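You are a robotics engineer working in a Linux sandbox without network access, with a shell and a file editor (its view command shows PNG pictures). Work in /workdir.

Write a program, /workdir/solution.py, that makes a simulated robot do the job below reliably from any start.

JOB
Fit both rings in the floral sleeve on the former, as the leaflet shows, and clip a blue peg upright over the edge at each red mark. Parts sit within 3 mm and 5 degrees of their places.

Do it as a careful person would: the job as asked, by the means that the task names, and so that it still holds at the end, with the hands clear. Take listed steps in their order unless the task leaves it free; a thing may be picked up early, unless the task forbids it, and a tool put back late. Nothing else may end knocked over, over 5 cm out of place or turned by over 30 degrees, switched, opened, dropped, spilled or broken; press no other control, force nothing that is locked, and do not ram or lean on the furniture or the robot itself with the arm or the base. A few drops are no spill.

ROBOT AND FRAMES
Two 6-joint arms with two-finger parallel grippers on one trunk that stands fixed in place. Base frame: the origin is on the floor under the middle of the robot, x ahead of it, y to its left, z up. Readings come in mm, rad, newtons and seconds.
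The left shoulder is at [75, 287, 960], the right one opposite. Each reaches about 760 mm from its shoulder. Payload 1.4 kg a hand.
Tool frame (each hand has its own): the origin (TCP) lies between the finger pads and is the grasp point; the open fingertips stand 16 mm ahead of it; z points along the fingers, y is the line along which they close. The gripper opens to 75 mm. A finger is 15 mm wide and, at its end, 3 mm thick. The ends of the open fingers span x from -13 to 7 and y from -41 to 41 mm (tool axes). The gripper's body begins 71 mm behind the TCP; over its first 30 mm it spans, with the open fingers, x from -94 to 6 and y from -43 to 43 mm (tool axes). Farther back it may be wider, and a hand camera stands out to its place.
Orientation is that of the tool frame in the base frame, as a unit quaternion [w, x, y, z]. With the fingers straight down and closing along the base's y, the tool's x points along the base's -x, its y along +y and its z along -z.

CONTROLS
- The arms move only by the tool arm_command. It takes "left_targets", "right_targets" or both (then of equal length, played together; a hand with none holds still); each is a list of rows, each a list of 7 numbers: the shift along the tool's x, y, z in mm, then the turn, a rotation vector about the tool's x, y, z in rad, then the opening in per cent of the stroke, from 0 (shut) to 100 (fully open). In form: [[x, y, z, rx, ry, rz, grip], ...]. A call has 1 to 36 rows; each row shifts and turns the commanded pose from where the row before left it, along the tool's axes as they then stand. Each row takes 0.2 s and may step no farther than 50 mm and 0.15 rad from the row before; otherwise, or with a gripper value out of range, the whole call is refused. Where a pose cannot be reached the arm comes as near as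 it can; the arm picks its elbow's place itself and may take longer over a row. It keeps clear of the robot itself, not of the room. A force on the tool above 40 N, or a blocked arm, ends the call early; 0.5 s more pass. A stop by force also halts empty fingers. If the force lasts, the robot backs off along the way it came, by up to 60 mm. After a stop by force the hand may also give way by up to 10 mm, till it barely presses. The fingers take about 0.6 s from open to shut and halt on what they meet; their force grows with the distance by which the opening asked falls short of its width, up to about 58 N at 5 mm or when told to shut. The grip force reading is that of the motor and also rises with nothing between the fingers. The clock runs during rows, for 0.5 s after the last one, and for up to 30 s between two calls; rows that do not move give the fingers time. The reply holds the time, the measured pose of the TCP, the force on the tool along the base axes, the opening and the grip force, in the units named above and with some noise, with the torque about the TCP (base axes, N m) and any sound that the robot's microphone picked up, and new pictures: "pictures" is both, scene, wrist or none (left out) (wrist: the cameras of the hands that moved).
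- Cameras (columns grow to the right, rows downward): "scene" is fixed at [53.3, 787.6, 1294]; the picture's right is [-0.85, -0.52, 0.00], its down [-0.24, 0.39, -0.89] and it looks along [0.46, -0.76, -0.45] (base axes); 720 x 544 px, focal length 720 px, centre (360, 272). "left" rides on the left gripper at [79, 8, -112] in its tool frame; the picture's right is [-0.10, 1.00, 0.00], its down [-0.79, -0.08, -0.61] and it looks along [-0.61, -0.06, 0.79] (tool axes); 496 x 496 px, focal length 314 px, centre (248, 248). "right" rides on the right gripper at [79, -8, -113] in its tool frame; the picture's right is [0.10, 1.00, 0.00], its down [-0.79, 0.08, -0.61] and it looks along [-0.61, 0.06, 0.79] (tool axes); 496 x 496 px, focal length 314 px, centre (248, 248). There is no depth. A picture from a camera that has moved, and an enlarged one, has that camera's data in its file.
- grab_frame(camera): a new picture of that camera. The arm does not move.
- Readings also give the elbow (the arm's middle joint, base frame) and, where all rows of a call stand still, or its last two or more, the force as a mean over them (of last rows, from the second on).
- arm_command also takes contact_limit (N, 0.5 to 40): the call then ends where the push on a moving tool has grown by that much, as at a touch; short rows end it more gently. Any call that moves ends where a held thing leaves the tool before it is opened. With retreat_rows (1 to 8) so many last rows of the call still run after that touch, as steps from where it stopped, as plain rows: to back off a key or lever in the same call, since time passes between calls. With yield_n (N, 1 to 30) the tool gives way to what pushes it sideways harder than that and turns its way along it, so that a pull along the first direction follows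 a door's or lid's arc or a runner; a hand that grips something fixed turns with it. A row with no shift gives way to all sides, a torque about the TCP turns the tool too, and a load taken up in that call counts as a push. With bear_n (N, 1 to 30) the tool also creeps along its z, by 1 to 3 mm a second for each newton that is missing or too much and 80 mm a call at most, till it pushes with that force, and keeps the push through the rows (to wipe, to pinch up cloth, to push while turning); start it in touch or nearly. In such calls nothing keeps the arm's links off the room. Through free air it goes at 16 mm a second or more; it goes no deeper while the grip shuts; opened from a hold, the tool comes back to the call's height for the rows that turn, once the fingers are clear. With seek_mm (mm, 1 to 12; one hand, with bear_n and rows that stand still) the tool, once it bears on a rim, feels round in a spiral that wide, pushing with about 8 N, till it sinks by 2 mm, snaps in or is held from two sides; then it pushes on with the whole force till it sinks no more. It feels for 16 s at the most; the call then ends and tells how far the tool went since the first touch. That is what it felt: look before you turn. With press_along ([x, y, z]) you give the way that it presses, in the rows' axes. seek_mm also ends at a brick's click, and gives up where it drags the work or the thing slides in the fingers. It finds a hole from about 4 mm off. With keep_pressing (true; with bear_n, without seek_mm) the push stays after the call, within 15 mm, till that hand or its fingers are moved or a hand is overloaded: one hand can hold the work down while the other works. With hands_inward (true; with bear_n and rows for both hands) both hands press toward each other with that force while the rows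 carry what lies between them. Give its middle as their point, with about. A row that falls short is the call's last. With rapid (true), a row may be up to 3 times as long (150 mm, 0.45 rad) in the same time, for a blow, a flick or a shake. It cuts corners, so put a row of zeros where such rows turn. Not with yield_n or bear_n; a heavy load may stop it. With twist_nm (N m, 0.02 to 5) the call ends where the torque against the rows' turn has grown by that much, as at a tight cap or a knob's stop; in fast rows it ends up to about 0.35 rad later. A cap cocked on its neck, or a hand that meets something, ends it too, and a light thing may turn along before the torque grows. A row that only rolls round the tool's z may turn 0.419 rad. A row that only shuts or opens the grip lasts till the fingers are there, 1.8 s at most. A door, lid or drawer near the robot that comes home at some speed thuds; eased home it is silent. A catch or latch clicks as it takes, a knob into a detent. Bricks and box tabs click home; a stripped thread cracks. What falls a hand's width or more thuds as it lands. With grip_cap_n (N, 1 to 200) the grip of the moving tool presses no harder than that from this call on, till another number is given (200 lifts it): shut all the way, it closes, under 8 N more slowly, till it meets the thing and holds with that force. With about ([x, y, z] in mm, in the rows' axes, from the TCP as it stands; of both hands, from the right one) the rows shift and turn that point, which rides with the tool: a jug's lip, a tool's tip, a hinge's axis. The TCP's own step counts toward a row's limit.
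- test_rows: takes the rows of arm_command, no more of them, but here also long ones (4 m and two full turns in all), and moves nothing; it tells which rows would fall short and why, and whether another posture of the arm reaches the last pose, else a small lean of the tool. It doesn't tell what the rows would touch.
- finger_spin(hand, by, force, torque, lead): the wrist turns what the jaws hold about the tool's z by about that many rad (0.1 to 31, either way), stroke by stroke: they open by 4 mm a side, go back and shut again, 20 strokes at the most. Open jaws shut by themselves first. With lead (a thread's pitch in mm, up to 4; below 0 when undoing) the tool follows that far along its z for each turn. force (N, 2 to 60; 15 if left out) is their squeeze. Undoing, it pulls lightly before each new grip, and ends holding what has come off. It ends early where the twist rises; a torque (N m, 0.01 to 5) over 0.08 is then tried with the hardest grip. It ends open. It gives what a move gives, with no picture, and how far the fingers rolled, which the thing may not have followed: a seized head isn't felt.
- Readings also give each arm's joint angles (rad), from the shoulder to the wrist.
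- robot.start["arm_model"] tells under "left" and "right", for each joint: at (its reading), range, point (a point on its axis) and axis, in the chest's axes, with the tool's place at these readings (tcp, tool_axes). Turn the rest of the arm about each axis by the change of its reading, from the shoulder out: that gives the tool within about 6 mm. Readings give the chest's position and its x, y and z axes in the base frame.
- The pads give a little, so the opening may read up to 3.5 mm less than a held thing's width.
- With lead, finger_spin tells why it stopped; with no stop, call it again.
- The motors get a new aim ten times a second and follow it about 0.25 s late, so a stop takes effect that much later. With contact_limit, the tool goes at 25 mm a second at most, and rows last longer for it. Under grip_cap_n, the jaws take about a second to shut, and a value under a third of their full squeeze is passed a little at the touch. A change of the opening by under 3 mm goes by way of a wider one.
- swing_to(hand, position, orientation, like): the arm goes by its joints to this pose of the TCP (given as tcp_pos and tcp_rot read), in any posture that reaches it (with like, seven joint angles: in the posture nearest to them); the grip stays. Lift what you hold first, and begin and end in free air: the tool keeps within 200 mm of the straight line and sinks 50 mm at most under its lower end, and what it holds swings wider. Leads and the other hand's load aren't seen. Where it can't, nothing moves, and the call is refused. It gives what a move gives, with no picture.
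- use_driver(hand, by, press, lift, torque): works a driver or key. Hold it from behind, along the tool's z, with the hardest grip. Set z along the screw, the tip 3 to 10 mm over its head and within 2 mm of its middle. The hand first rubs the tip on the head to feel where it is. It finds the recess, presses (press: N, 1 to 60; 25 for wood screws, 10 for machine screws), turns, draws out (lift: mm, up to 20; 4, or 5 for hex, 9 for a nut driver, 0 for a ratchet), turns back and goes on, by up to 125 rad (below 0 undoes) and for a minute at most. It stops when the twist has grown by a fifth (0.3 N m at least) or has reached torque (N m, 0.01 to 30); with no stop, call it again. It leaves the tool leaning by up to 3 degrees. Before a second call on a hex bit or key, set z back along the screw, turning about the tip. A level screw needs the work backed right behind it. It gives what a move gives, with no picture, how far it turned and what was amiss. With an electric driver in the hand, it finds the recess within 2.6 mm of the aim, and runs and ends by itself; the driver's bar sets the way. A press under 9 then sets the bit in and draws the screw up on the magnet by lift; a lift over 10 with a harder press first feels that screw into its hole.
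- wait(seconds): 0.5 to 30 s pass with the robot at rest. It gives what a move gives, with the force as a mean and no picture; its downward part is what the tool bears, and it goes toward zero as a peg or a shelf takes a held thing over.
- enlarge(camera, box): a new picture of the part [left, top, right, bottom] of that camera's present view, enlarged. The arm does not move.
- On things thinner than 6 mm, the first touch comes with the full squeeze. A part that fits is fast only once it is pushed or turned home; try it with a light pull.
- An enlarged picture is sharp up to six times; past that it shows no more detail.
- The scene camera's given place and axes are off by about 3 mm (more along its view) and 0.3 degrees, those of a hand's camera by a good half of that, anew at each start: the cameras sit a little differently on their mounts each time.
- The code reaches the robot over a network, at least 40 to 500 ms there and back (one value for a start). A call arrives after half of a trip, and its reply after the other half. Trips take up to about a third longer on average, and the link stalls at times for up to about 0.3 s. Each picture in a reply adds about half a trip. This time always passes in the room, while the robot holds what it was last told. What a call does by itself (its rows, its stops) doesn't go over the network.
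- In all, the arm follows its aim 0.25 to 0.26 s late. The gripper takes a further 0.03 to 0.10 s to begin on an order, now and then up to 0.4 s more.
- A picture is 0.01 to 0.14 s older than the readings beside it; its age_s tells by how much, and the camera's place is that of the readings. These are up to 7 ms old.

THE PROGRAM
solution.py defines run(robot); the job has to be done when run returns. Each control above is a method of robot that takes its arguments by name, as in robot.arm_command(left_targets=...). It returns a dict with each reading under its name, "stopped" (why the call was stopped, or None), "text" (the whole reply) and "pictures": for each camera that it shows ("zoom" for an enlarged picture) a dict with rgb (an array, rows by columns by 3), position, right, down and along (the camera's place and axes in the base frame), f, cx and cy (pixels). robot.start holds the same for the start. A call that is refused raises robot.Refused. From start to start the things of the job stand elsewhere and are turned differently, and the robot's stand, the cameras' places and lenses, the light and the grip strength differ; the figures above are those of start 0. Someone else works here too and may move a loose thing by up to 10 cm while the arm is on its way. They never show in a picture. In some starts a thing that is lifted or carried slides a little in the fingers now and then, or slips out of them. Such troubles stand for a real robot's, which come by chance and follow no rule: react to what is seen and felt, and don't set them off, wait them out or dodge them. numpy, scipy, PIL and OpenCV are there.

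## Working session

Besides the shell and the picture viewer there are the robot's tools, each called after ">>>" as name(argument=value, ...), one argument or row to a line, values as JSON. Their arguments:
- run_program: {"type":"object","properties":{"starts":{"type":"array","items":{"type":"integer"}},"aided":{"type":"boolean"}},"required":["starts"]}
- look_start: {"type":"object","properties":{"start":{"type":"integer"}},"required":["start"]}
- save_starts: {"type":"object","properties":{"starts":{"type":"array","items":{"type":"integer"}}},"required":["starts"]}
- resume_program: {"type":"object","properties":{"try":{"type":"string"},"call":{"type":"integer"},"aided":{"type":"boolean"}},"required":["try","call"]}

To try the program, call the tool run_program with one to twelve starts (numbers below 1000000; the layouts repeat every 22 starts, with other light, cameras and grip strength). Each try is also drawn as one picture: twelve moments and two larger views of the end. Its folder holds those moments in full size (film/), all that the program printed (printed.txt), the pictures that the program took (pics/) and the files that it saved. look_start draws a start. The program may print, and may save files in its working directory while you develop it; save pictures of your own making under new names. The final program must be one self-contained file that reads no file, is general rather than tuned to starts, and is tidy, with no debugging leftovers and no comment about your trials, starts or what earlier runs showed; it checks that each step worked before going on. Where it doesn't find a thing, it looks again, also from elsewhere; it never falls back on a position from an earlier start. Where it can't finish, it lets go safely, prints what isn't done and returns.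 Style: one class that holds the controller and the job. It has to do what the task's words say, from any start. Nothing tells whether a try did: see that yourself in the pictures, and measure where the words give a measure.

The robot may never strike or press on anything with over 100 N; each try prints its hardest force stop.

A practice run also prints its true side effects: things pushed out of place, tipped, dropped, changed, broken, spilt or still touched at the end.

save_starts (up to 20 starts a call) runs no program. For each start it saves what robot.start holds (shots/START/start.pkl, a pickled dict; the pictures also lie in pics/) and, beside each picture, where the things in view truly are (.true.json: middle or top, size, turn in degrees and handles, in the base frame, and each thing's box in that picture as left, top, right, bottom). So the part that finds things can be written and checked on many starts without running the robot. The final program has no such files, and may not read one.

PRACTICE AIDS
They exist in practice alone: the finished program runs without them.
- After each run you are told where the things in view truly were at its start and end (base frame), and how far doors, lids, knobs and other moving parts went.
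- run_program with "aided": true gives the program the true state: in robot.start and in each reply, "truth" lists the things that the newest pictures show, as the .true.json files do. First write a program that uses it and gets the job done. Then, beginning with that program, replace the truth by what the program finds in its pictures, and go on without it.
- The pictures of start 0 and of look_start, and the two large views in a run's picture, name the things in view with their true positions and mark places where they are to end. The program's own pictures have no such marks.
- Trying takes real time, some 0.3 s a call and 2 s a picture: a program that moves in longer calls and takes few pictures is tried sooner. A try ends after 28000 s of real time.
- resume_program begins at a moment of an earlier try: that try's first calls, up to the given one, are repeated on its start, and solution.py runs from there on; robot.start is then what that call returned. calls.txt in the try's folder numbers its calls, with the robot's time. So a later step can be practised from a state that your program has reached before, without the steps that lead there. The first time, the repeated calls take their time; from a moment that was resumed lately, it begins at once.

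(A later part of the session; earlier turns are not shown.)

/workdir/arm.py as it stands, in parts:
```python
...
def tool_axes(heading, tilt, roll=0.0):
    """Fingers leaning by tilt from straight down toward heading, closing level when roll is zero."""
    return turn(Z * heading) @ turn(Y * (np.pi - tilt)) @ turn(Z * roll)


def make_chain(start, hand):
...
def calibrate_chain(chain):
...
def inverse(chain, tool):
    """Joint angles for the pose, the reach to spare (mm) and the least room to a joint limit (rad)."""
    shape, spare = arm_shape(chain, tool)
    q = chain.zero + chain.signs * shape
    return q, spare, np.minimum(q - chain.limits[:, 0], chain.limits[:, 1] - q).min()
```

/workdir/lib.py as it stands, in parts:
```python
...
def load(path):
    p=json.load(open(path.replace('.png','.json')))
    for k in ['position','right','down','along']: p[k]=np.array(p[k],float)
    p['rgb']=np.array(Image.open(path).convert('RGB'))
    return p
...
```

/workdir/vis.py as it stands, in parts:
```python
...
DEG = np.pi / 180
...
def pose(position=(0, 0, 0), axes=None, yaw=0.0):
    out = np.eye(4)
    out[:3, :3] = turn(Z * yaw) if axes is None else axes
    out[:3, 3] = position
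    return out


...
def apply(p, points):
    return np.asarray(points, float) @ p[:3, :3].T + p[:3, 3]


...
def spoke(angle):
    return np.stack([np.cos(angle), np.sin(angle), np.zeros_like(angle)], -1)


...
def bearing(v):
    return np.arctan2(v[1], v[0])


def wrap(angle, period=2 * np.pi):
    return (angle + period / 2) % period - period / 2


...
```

View /workdir/start0/pics/000_scene.png

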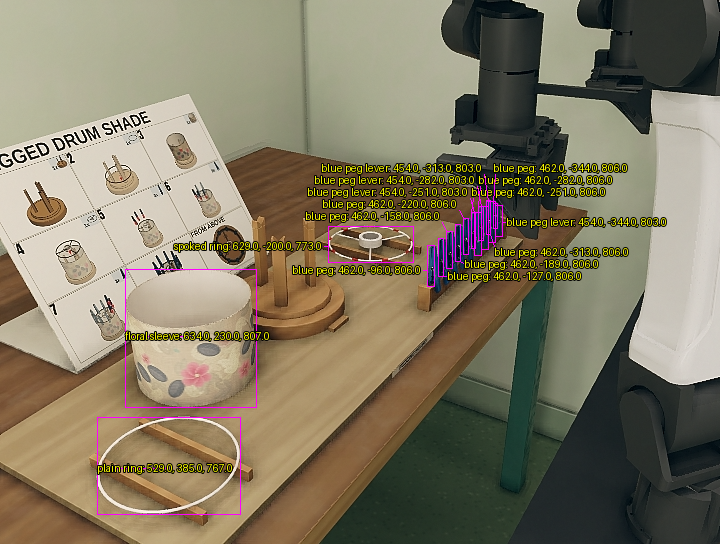

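```bash
cd /workdir && cat > couple.py <<'EOF'
from kit import *
import pickle,sys
np.set_printoptions(precision=1,suppress=True,linewidth=200)
st=pickle.load(open('shots/4/start.pkl','rb'))
ch={h:calibrate_chain(make_chain(st,h)) for h in ('left','right')}
print(ch['right'].limits, ch['right'].lengths, ch['right'].wrist, ch['right'].points[:2])
def dense(c,s,n=15):
    g=[np.linspace(-x/2,x/2,int(x/n)+2) for x in s]
    return np.array(list(product(*g)))+c
ribs=[((6.5,4,16),(6.5,8,-10)),((6.5,8,-10),(12,22,-58)),((-10,4,16),(-31,8,-10)),((-31,8,-10),(-66,22,-58))]
F=np.concatenate([np.linspace(a,b,7) for a,b in ribs]); F=np.r_[F,F*[1,-1,1]]
Bd=np.r_[dense((-44,0,-86),(100,86,30),25),dense((79,0,-112),(22,38,22),25),dense((40,0,-120),(80,20,16),25),
  [(-44,0,z)+38*spoke(k*np.pi/6) for k in range(12) for z in (-110,-135,-160,-185,-210)]]
def boxgap(P,c,s): return np.linalg.norm((np.abs(P-c)-np.array(s)/2).clip(0),axis=1).min()
def clear(T,first):
    P=apply(T,np.r_[Bd,F[F[:,2]<-9]]); r=np.hypot(P[:,0],P[:,1]); z=P[:,2]
    a=np.maximum(r-76,z-133).min(); b=np.max([r-90,z-192,112-z],0).min(); c=z.min()
    d=min(boxgap(P,[-5,-240,7],[160,78,14]),boxgap(P,[-177,-260,20],[20,316,40]))
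    y0=-136-31*first+5
    e=boxgap(P,[-177,(y0-390)/2,45],[22,y0+390,92])
    return np.array([a,b,c,d,e])
def place(h,az,head,tilt,roll):
    R=tool_axes(head,tilt,roll*(1 if h=='right' else -1)*SG)
    tip=F[F[:,2]>15]@R.T
    k=(tip@spoke(az)).argmin()
    p=88*spoke(az)-tip[k]*[1,1,0]+Z*(9.5-tip[:,2].min())
    return pose(p,R)
R=tool_axes(0,60*DEG,np.pi/2); SG=1 if R[1,0]>0 else -1
print('SG',SG)
for Fm in [(634,40),(684,-60),(634,-10),(534,-110),(634,-60),(584,-110),(684,40),(684,-110)]:
    B=pose([*Fm,752]); print(Fm)
    for a in (70,80,90,100,110,120):
        out=[]
        for h,mid,s in(('left',a,-1),('right',a+180,1)):
            best=None
            nat=bearing(apply(B,88*spoke(mid*DEG))-ch[h].points[0])
            for dh in range(-20,45,10):
              for roll in (30,45,60,75,90):
                for t in range(30,72,4):
                    Ts=[place(h,(mid+d)*DEG,nat+s*dh*DEG,t*DEG,roll*DEG) for d in(20,-20)]
                    iv=[inverse(ch[h],B@T) for T in Ts]
                    sp=min(i[1] for i in iv); room=min(i[2] for i in iv)
                    if sp<5 or room<0.12: continue
                    c=np.min([clear(T,1) for T in Ts],0)
                    gam=min(s*wrap(nat+s*dh*DEG-(mid+d+90*s)*DEG) for d in (20,-20))/DEG
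                    sc=min(sp/3,c.min(),12,gam+12)
                    if best is None or sc>best[0]: best=(round(sc,1),dh,t,roll,round(sp),round(gam),c.round().astype(int).tolist())
            out.append(best)
        print('  ',a,*out)
EOF
time python3 couple.py
```

```text
[[-2.6  3. ]
 [-1.5  2.1]
 [ 0.   3.1]
 [-1.5  1.5]
 [ 0.   3.1]
 [-2.1  2.1]] [np.float64(263.9832570448361), np.float64(252.19873116254965), np.float64(73.96659067943787), np.float64(19.942417105255814)] [ -44.     0.  -166.3] [[  59.9 -299.9  919. ]
 [  73.8 -314.2  959.9]]
SG 1
(634, 40)
   70 (np.float64(11.9), 30, 62, 90, 36, 6, [17, 21, 16, 210, 260]) (12, -10, 54, 45, 101, 15, [16, 13, 22, 15, 18])
   80 (12, 20, 58, 45, 61, 6, [14, 14, 12, 207, 265]) (12, 0, 50, 60, 73, 14, [16, 12, 24, 17, 26])
   90 (12, 10, 58, 45, 92, 7, [14, 14, 12, 179, 239]) (12, 10, 54, 75, 62, 14, [17, 15, 22, 17, 23])
   100 (12, 0, 58, 45, 118, 7, [14, 14, 12, 149, 209]) (12, 10, 58, 75, 57, 3, [14, 16, 20, 13, 20])
   110 (12, -10, 58, 45, 140, 8, [14, 15, 12, 118, 178]) (np.float64(10.2), 20, 66, 75, 36, 3, [15, 24, 11, 10, 26])
   120 (12, -20, 58, 45, 154, 9, [15, 15, 12, 87, 147]) (np.float64(5.1), 20, 66, 75, 23, -7, [11, 19, 11, 11, 39])
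(684, -60)
   70 (np.float64(2.7), 10, 70, 75, 8, -7, [11, 25, 4, 180, 235]) (12, 0, 54, 45, 79, 15, [16, 13, 22, 16, 18])
   80 (np.float64(6.9), 10, 66, 90, 21, 3, [16, 24, 9, 179, 235]) (12, 10, 50, 60, 45, 14, [16, 12, 24, 18, 26])
   90 (12, 0, 62, 60, 36, 4, [14, 17, 16, 158, 218]) (np.float64(10.8), 20, 54, 90, 33, 14, [18, 17, 22, 15, 12])
   100 (12, -10, 58, 45, 44, 4, [13, 12, 12, 141, 201]) (np.float64(8.5), 20, 58, 90, 27, 3, [15, 17, 20, 9, 9])
   110 (12, -20, 58, 45, 59, 5, [13, 13, 12, 111, 171]) (np.float64(5.5), 20, 66, 60, 21, -6, [9, 18, 7, 7, 8])
   120 (12, -20, 54, 45, 61, 16, [17, 13, 22, 103, 163]) (np.float64(-4.2), 20, 66, 60, 9, -16, [1, 14, 7, 22, 22])
(634, -10)
   70 (12, 20, 62, 60, 40, 1, [13, 17, 16, 203, 258]) (12, -10, 54, 45, 119, 11, [15, 13, 22, 17, 19])
   80 (12, 10, 58, 60, 64, 1, [12, 13, 20, 180, 239]) (12, 0, 54, 60, 103, 10, [15, 13, 22, 23, 14])
   90 (12, 0, 58, 60, 92, 1, [13, 13, 20, 152, 212]) (12, 10, 54, 75, 80, 9, [16, 15, 22, 18, 18])
   100 (12, -10, 58, 60, 115, 2, [13, 13, 20, 124, 183]) (12, 20, 54, 75, 46, 9, [16, 15, 22, 14, 34])
   110 (12, -20, 58, 60, 131, 3, [13, 13, 20, 96, 155]) (np.float64(10.9), 20, 58, 75, 41, -1, [13, 12, 20, 16, 37])
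   120 (12, -20, 54, 45, 127, 14, [16, 13, 22, 98, 157]) (np.float64(5.8), 30, 66, 60, 17, -1, [12, 21, 7, 14, 35])
(534, -110)
   70 (12, 10, 58, 60, 93, 3, [13, 13, 20, 208, 263]) (12, 0, 54, 45, 235, 14, [16, 13, 22, 18, 19])
   80 (12, 0, 58, 60, 121, 3, [14, 13, 20, 186, 245]) (12, 10, 54, 60, 211, 13, [16, 16, 22, 17, 14])
   90 (12, -10, 58, 45, 138, 4, [13, 12, 12, 172, 232]) (12, 20, 54, 75, 180, 12, [17, 15, 22, 17, 21])
   100 (12, -20, 58, 45, 153, 5, [13, 13, 12, 144, 204]) (12, 20, 58, 75, 175, 2, [14, 15, 20, 13, 17])
   110 (12, -20, 54, 45, 155, 16, [17, 13, 22, 138, 198]) (12, 30, 58, 60, 136, 2, [13, 13, 20, 14, 23])
   120 (12, -20, 50, 45, 155, 28, [20, 13, 24, 124, 182]) (12, 40, 58, 60, 96, 2, [13, 13, 20, 25, 39])
(634, -60)
   70 (np.float64(9.4), 20, 66, 75, 28, 5, [16, 25, 11, 206, 261]) (12, 0, 54, 45, 127, 16, [17, 13, 22, 12, 16])
   80 (12, 10, 58, 45, 42, 5, [13, 13, 12, 203, 261]) (12, 10, 50, 60, 93, 15, [16, 13, 24, 16, 27])
   90 (12, 0, 58, 45, 68, 5, [14, 13, 12, 175, 235]) (12, 20, 54, 75, 74, 15, [18, 15, 22, 15, 24])
   100 (12, -10, 58, 45, 89, 6, [14, 13, 12, 146, 206]) (12, 20, 54, 75, 61, 5, [14, 13, 22, 16, 33])
   110 (12, -20, 58, 45, 104, 7, [14, 14, 12, 116, 176]) (12, 30, 62, 60, 38, 5, [14, 17, 16, 15, 19])
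   120 (12, -20, 54, 45, 107, 18, [17, 13, 22, 108, 168]) (np.float64(6.8), 30, 66, 75, 32, -5, [12, 19, 11, 11, 37])
(584, -110)
   70 (12, 10, 58, 60, 51, 1, [12, 13, 20, 202, 257]) (12, 0, 54, 45, 187, 12, [15, 13, 22, 17, 19])
   80 (12, 0, 58, 60, 79, 1, [12, 13, 20, 180, 239]) (12, 10, 54, 60, 163, 11, [16, 14, 22, 19, 14])
   90 (12, -10, 58, 60, 102, 2, [13, 13, 20, 153, 213]) (12, 20, 54, 75, 133, 11, [16, 15, 22, 17, 21])
   100 (12, -20, 58, 60, 118, 2, [13, 13, 20, 126, 185]) (12, 20, 58, 75, 128, 1, [14, 14, 20, 14, 15])
   110 (12, -20, 54, 45, 113, 14, [16, 13, 22, 131, 191]) (12, 30, 58, 60, 89, 1, [12, 13, 20, 13, 25])
   120 (12, -20, 54, 45, 126, 25, [19, 16, 22, 116, 175]) (12, 40, 58, 60, 50, 1, [13, 13, 20, 26, 39])
(684, 40)
   70 (np.float64(5.8), 20, 66, 75, 17, -5, [12, 19, 11, 185, 239]) (12, -10, 54, 45, 55, 13, [16, 13, 22, 18, 19])
   80 (np.float64(10.2), 20, 66, 75, 30, 5, [16, 26, 11, 184, 243]) (12, 0, 54, 60, 39, 13, [16, 16, 22, 17, 14])
   90 (12, 10, 58, 45, 44, 5, [14, 13, 12, 175, 235]) (np.float64(8.2), 10, 58, 75, 26, 12, [17, 18, 20, 9, 8])
   100 (12, 0, 58, 45, 71, 6, [14, 13, 12, 145, 205]) (np.float64(5.4), 10, 58, 90, 17, 2, [15, 17, 20, 9, 5])
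   110 (12, -10, 58, 45, 92, 7, [14, 14, 12, 115, 175]) (np.float64(3.0), 10, 66, 60, 9, -9, [8, 16, 7, 6, 7])
   120 (12, -20, 58, 45, 106, 8, [14, 14, 12, 84, 144]) (np.float64(-16.5), 0, 70, 90, 15, -28, [-16, 18, 3, 0, 0])
(684, -110)
   70 (np.float64(-11.4), -10, 70, 60, 6, -23, [-5, 15, -2, 149, 204]) (12, 0, 54, 45, 89, 10, [15, 12, 22, 17, 20])
   80 (np.float64(4.0), 0, 70, 75, 16, -3, [13, 25, 4, 165, 224]) (12, 10, 54, 60, 66, 10, [15, 13, 22, 22, 13])
   90 (np.float64(9.3), -10, 62, 90, 29, -3, [12, 18, 16, 139, 195]) (12, 20, 54, 75, 37, 9, [16, 15, 22, 18, 18])
   100 (12, -10, 62, 60, 38, 8, [16, 19, 16, 138, 198]) (np.float64(10.8), 20, 58, 75, 33, -1, [13, 12, 20, 17, 12])
   110 (12, -20, 58, 45, 37, 9, [15, 15, 12, 120, 180]) (np.float64(4.0), 30, 70, 75, 12, -1, [14, 25, 4, 5, 10])
   120 (12, -20, 54, 45, 39, 20, [18, 13, 22, 103, 162]) (np.float64(-8.3), 20, 58, 60, 5, -20, [-8, 3, 20, 21, 42])
real	1m2.769s
user	1m2.510s
sys	0m0.156s
```

```bash
cd /workdir && python3 - <<'EOF'
import pickle,numpy as np,json,glob
np.set_printoptions(precision=2,suppress=True,linewidth=200)
for s in list(range(20))+[22,23]:
    st=pickle.load(open(f'shots/{s}/start.pkl','rb')); p=st['pictures']['scene']
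    print(s,np.array(p['position']).round(),np.array(p['along']).round(2),p['f'],p['rgb'].shape,np.array(st['chest position']).round(),np.array(st['chest axes'][0]).round(3))
EOF
cat runs/014_start4/log.txt | cut -c1-220 | sed -n 30,110p
```

```text
0 [  53.  788. 1294.] [ 0.46 -0.76 -0.45] 719.9 (544, 720, 3) [  0.   0. 960.] [ 1. -0.  0.]
1 [  60.  766. 1109.] [ 0.51 -0.83 -0.24] 714.6 (544, 720, 3) [ -0.  -0. 960.] [ 1. -0.  0.]
2 [ 119.  845. 1082.] [ 0.42 -0.88 -0.23] 747.3 (544, 720, 3) [  0.   0. 960.] [ 1. -0.  0.]
3 [-687. 1146. 1243.] [ 0.63 -0.75 -0.2 ] 747.3 (544, 720, 3) [ -0.   0. 960.] [ 1. -0.  0.]
4 [  86. 1121. 1342.] [ 0.37 -0.86 -0.36] 747.3 (544, 720, 3) [ -0.   0. 960.] [ 1. -0.  0.]
5 [ 100. 1092. 1397.] [ 0.36 -0.84 -0.41] 747.3 (544, 720, 3) [  0.   0. 960.] [ 1. -0.  0.]
6 [-484.  732. 1273.] [ 0.75 -0.59 -0.28] 747.3 (544, 720, 3) [ -0.  -0. 960.] [ 1. -0.  0.]
7 [ 720.  924. 1327.] [-0.21 -0.84 -0.5 ] 600.1 (544, 720, 3) [ -0.  -0. 960.] [ 1. -0.  0.]
8 [ 363.  -82. 1911.] [ 0.12  0.04 -0.99] 619.6 (544, 720, 3) [ -0.   0. 960.] [ 1. -0.  0.]
9 [-813. 1495. 1750.] [ 0.58 -0.71 -0.39] 747.3 (544, 720, 3) [  0.   0. 960.] [ 1. -0.  0.]
10 [  24.  725. 1080.] [ 0.44 -0.87 -0.23] 708.6 (544, 720, 3) [  0.  -0. 960.] [1. 0. 0.]
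11 [-227. 1530. 1313.] [ 0.42 -0.87 -0.24] 747.3 (544, 720, 3) [ -0.  -0. 960.] [ 1. -0.  0.]
12 [ 126.  861. 1220.] [ 0.45 -0.81 -0.37] 747.3 (544, 720, 3) [ -0.  -0. 960.] [ 1. -0.  0.]
13 [ 182.  793. 1258.] [ 0.36 -0.84 -0.41] 714.6 (544, 720, 3) [  0.   0. 960.] [ 1. -0.  0.]
14 [  74. -909. 1304.] [ 0.47  0.77 -0.43] 747.3 (544, 720, 3) [  0.   0. 960.] [ 1. -0.  0.]
15 [ -65.  710. 1189.] [ 0.58 -0.74 -0.33] 641.4 (544, 720, 3) [  0.  -0. 960.] [ 1. -0.  0.]
16 [-357. 1433. 1360.] [ 0.52 -0.81 -0.27] 747.3 (544, 720, 3) [  0.  -0. 960.] [ 1. -0.  0.]
17 [-776. 1562. 1744.] [ 0.55 -0.74 -0.39] 747.3 (544, 720, 3) [  0.  -0. 960.] [1. 0. 0.]
18 [ 206.   46. 1867.] [ 0.27 -0.17 -0.95] 567.3 (544, 720, 3) [  0.   0. 960.] [ 1. -0.  0.]
19 [ 282. -210. 1886.] [ 0.16  0.13 -0.98] 465.5 (544, 720, 3) [  0.   0. 960.] [ 1. -0.  0.]
22 [ -69. -779. 1128.] [ 0.58  0.78 -0.23] 747.3 (544, 720, 3) [  0.  -0. 960.] [ 1. -0.  0.]
23 [  52.  758. 1147.] [ 0.51 -0.81 -0.28] 716.5 (544, 720, 3) [  0.  -0. 960.] [ 1. -0.  0.]
[148 t235] grip 6.2 57.8
[150 t236]   L6r sc0.42 [ 0.1  0.1 -0.3][-0.1  0.  -0.1] board:35/0.69
[150 t236]   L6r sc0.54 [ 0.5 -0.1  0.9][ 0.3 -0.6 -0.6] load:75/0.68
[150 t236] hold [-0.21  1.12 18.16] [ 0.02 -0.19  0.5 ]
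[151 t242] === saved picked
[153 t245]   L7r sc0.39 [ 1.3 -2.2 -0.8][-0.1 -0.  -0.4] board:194/0.90 former:154/0.23 sleeve:103/0.91 spoked:230/0.23
[153 t245]   L7r sc0.36 [ 0.7  0.4 -0.4][ 0.7 -1.2  0.6] load:103/0.49
[154 t245]   L8l sc0.48 [ 0.2 -0.3  0.3][ 0.1 -0.   0. ] board:53/1.00 former:249/0.62 sleeve:241/0.95 spoked:304/0.26
[154 t245]   L8l sc0.76 [-0.7 -2.8  0.2][-0.4 -0.3  0.7] load:64/0.95
[154 t245] peg error [-3.06 -2.33 -3.81] [ 0.24 -0.48 -0.92]
[155 t251]     s [-4.5 -2.6 -1.4  0.2 -0.5 -0.5] [  0.    9.3   0.  -14.8  16.3  18.8] [ -0.8   5.2  11.3 -27.8  16.2  19.5]
[156 t252]     s [ 1.2  1.3  0.1  0.5 -0.6  0.3] [0.  0.  0.  4.3 0.  3.7] [ 2.5 -0.9  4.3 -3.3  0.2  1.6]
[157 t253]     s [ 0.1  1.5  0.4  0.5 -0.6  0.3] [ 0.  -2.5  0.   5.   2.   1.9] [  0.4  -1.2 -11.8   6.9   4.3   4.5]
[158 t254]     s [ 1.6  1.8 -1.   0.7 -0.7  0.5] [0.  4.  0.  5.4 0.  2.2] [-1.1  2.3  5.3  2.1 -1.5 -0.1]
[158 t254]    settled 4 [ 0.  -0.2  0.5] [ 0.3 -0.5  0.8]
[159 t254]   L9l sc0.45 [ 0.3 -0.   0.2][ 0.1 -0.   0.1] board:51/1.00 former:252/0.60 sleeve:220/0.97 spoked:281/0.22
[159 t254]   L9l sc0.78 [-0.  -0.1  0.1][ 0.  -0.1 -0.2] load:62/0.95
[159 t254] peg error [-0.05 -0.42  0.24] [ 0.28 -0.51  1.25]
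[161 t259]   L10r sc0.38 [ 0.1 -1.2 -0.6][-0.1  0.2 -0.3] board:186/0.88 former:262/0.32 sleeve:119/0.90 spoked:246/0.24
[161 t259]   L10r sc0.34 [ 0.4 -0.2  0.3][ 0.5  0.6 -0. ] load:97/0.43
[162 t259]   L11l sc0.48 [ 0.2 -0.2  0.2][ 0.1 -0.1 -0.1] board:19/1.00 former:250/0.60 sleeve:196/0.96 spoked:224/0.28
[162 t259]   L11l sc0.79 [-0.9  0.2 -0.5][ 0.3  0.3 -0. ] load:59/0.98
[162 t259] peg error [-1.17 -1.93 -0.11] [0.01 0.07 0.97]
[163 t265]     s [-0.9 -1.6 -0.1  0.   0.   0.5] [  0.    0.    4.1 -11.6  -2.1 -13.7] [ -0.   -0.6   6.9 -11.8  -4.8 -11.5]
[163 t265]    settled 1 [-0.6 -0.5  0.6] [ 0.4 -0.3  0.4]
[166 t267]   L12r sc0.39 [ 0.7 -0.3 -0.1][-0.  -0.1 -0.1] board:99/1.00 former:117/0.32 sleeve:90/0.86 spoked:151/0.15 8:112/0.40
[167 t267]   L13l sc0.50 [ 0.  -0.   0.1][ 0.1 -0.  -0. ] board:45/0.98 former:245/0.62 sleeve:216/0.96 spoked:263/0.23 8:76/0.96
[167 t267] peg placed [ 0.54  0.43 -0.54] [-0.45  0.81 -0.5 ] 0.96
[167 t267] placed spoked [-1.31 -0.53 -0.15] 0.44 263 0.23
[167 t267] placed sleeve [-1.21  0.12  1.06] 0.55 216 0.96
[167 t267] === saved clipped
[170 t275]   L14r sc0.34 [0.4 1.2 0.1][-0.1 -0.2 -0. ] board:184/0.80 former:162/0.19 sleeve:106/0.85 spoked:220/0.25 8:93/0.31
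[171 t278]     s [-1.3 -1.4 -0.  -0.3  0.   0. ] [  0.    3.3   0.  -12.5   4.5   0. ] [ -2.2   0.5  12.1 -21.    5.2  -0.4]
[171 t278]    settled 1 [-0.3 -1.3  2.1] [ 0.  -0.3  0.2]
[173 t281]     s [-1.2 -2.1  1.  -0.  -0.2  0.1] [  0.    1.8   0.  -16.    2.3   2.5] [  1.4   3.1  -1.4 -17.4   5.2   4.8]
[173 t281]    settled 1 [0.1 0.1 0.3] [ 0.7 -0.6  0.5]
[174 t283] grip 13.0 25.9
[174 t283] pinch error [0.18 1.35 0.29] [ 0.25 -1.16 -0.42]
[175 t286] turned [0.93 2.6  0.75] [ 0.68 -0.43  0.83] [0.0, 0.0, 0.9] [0.02, -0.03, 0.04]
[176 t286]   L15l sc0.67 [-0.5  0.3  0.2][-0.  -0.   0.1] board:145/0.98 former:164/0.81 sleeve:171/0.89 spoked:90/0.44
[176 t286] placed spoked [-1.13  0.23 -0.13] 0.44 90 0.44
[176 t286] placed sleeve [0.26 1.76 0.99] 0.75 171 0.89
[179 t291]   L16l sc0.49 [-0.4  0.3  0.2][-0.  -0.   0.1] board:146/0.95 former:360/0.57 sleeve:306/0.93 spoked:332/0.26 8:84/0.58
[179 t291] former [ 0.42  0.98 -0.24] -80.4 -77.95
[179 t291] placed spoked [-1.11  0.2  -0.21] 0.44 332 0.26
[179 t291] placed sleeve [0.1  1.7  1.02] 0.43 306 0.93
[180 t291]   L17r sc0.29 [-0.6 -1.   0.9][-0.1 -0.  -0.1] board:13/1.00 former:76/0.16 sleeve:61/0.85 spoked:129/0.19 8:110/0.37
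[181 t291]   L18l sc0.43 [-0.3  0.2  0.2][ 0.  -0.1  0. ] board:31/1.00 former:295/0.46 sleeve:262/0.96 spoked:348/0.27 8:84/0.52
[181 t291] peg placed [-0.27  0.32 -0.27] [-0.91 -1.11 -0.19] 0.52
[181 t291] placed spoked [-1.11  0.2  -0.21] 0.44 348 0.27
[181 t291] placed sleeve [0.42 1.61 0.97] 0.4 262 0.96
[181 t291] === saved turned
[181 t291] tilt 41.0
[183 t303]   L19r sc0.51 [-0.3 -1.5 -0. ][ 0.1  0.1 -0.3] board:109/0.78
[184 t305]     s [-0.5 -3.3  0.7 -0.2 -0.3 -0.3] [-7.4 -9.6  0.   3.5  5.8  0. ] [-15.1 -17.3  12.6   0.2  -0.1  -7.2]
[185 t306]     s [ 1.8  1.4  0.1 -0.2 -0.3  0.1] [ 14.4   1.5   0.  -12.8   5.1   1. ] [ 11.9   3.6  -0.1 -22.1   0.2  -1.9]
[186 t307]     s [-1.2 -0.6  0.1 -0.1  0.4 -0.3] [ 0.   0.   0.  10.7  5.   4. ] [3.6 4.9 0.2 8.4 5.8 2.2]
[187 t309]     s [-0.  -1.2  0.5  0.1 -0.1 -0.3] [-11.7  -6.4   0.    1.7   0.    2.2] [-9.6 -5.  -3.9 12.8  0.6  5.2]
[187 t309]    settled 4 [1.9 0.2 0.7] [ 0.  -0.2  0. ]
[189 t311]     s [ 2.5  1.1  3.6 -0.  -0.5  0.2] [  0.  -11.2   0.  -11.4  -8.5  -7.4] [ -0.5  -3.4  -0.3  -8.9  -7.2 -10.2]
[190 t312]     s [ 1.1  0.8  2.5 -0.1 -0.2 -0.1] [ 0.  -8.2  0.  -2.3 -5.3  0. ] [ 0.5 -8.9  5.5 -8.7 -0.4  0.3]
[190 t312]    settled 2 [0.4 0.9 0.5] [-0.1  0.3 -0.2]
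[191 t312]   L20r sc0.52 [ 0.2  0.6 -0.8][-0.1  0.   0.1] board:105/0.86
[192 t315] grip 6.7 58.0
[194 t316]   L21r sc0.49 [-0.1 -0.6 -0.3][ 0.1  0.  -0. ] board:87/0.74
[194 t316]   L21r sc0.54 [ 1.1 -2.2  1.8][-3.7 -1.4 -0. ] load:78/0.67
[194 t316] hold [-0.28  0.92 17.2 ] [ 3.98 -0.23  0.63]
[195 t321] === saved picked
[195 t321] UNREACH right [[-2.84, 0.21], [2.73, 0.41]]
[197 t324]   L22r sc0.43 [ 4.3 -2.2  0.9][ 0.1 -0.2 -0.3] board:216/0.92 former:133/0.44 sleeve:105/0.89 spoked:219/0.28 8:72/0.40
[197 t324]   L22r sc0.31 [ 0.7 -0.5  0.1][-0.6 -0.3  0.2] load:105/0.37
[198 t324]   L23l sc0.46 [0.1 0.1 0. ][-0.  -0.1  0.1] board:66/1.00 former:328/0.51 sleeve:250/0.93 spoked:312/0.29 8:84/0.56
[198 t324]   L23l sc0.73 [-1.8 -2.   0. ][-2.8  2.5  0.9] load:64/0.97
[198 t324] peg error [-1.31 -1.75 -6.28] [-3.23  0.28 -1.09]
[199 t331]     s [-2.4 -4.1 -2.2 -3.1  0.3 -0.6] [ -7.7 -25.3  75.  -61.8 -18.4   1.6] [ -5.6 -16.8  72.3 -52.4 -14.6   1.8]
[200 t332]     s [-3.2 -2.1  1.4 -2.9  0.9 -0.7] [  0.  -42.2  70.7 -53.8   4.3   5.2] [ -3.3 -41.1  69.5 -45.9   7.6   5. ]
[201 t333]     s [ 1.  -3.7  0.2 -2.3  0.5 -0.4] [  0.  -29.   59.7 -50.1  -8.2   2.9] [ -1.3 -35.6  71.1 -50.1 -12.8  -0.1]
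[202 t334]     s [-1.5 -2.7 -0.1 -1.4  0.5 -0.5] [  0.  -16.9  37.3 -35.6   0.    1.7] [  0.2 -12.7  28.2 -23.    0.1   0.4]
[203 t335]     s [-1.3 -1.9  0.  -1.   0.3 -0.5] [  0.  -13.8  29.4 -28.3   2.5   7. ] [ -0.4 -15.2  29.8 -23.1   4.2   1.5]
[203 t335]    settled 5 [-0.1 -1.6 -0.2] [-0.7  0.1 -0.6]
[204 t335]   L24l sc0.47 [0.2 0.  0.1][-0.  -0.1  0. ] board:57/1.00 former:318/0.53 sleeve:248/0.96 spoked:281/0.30 8:84/0.57
```

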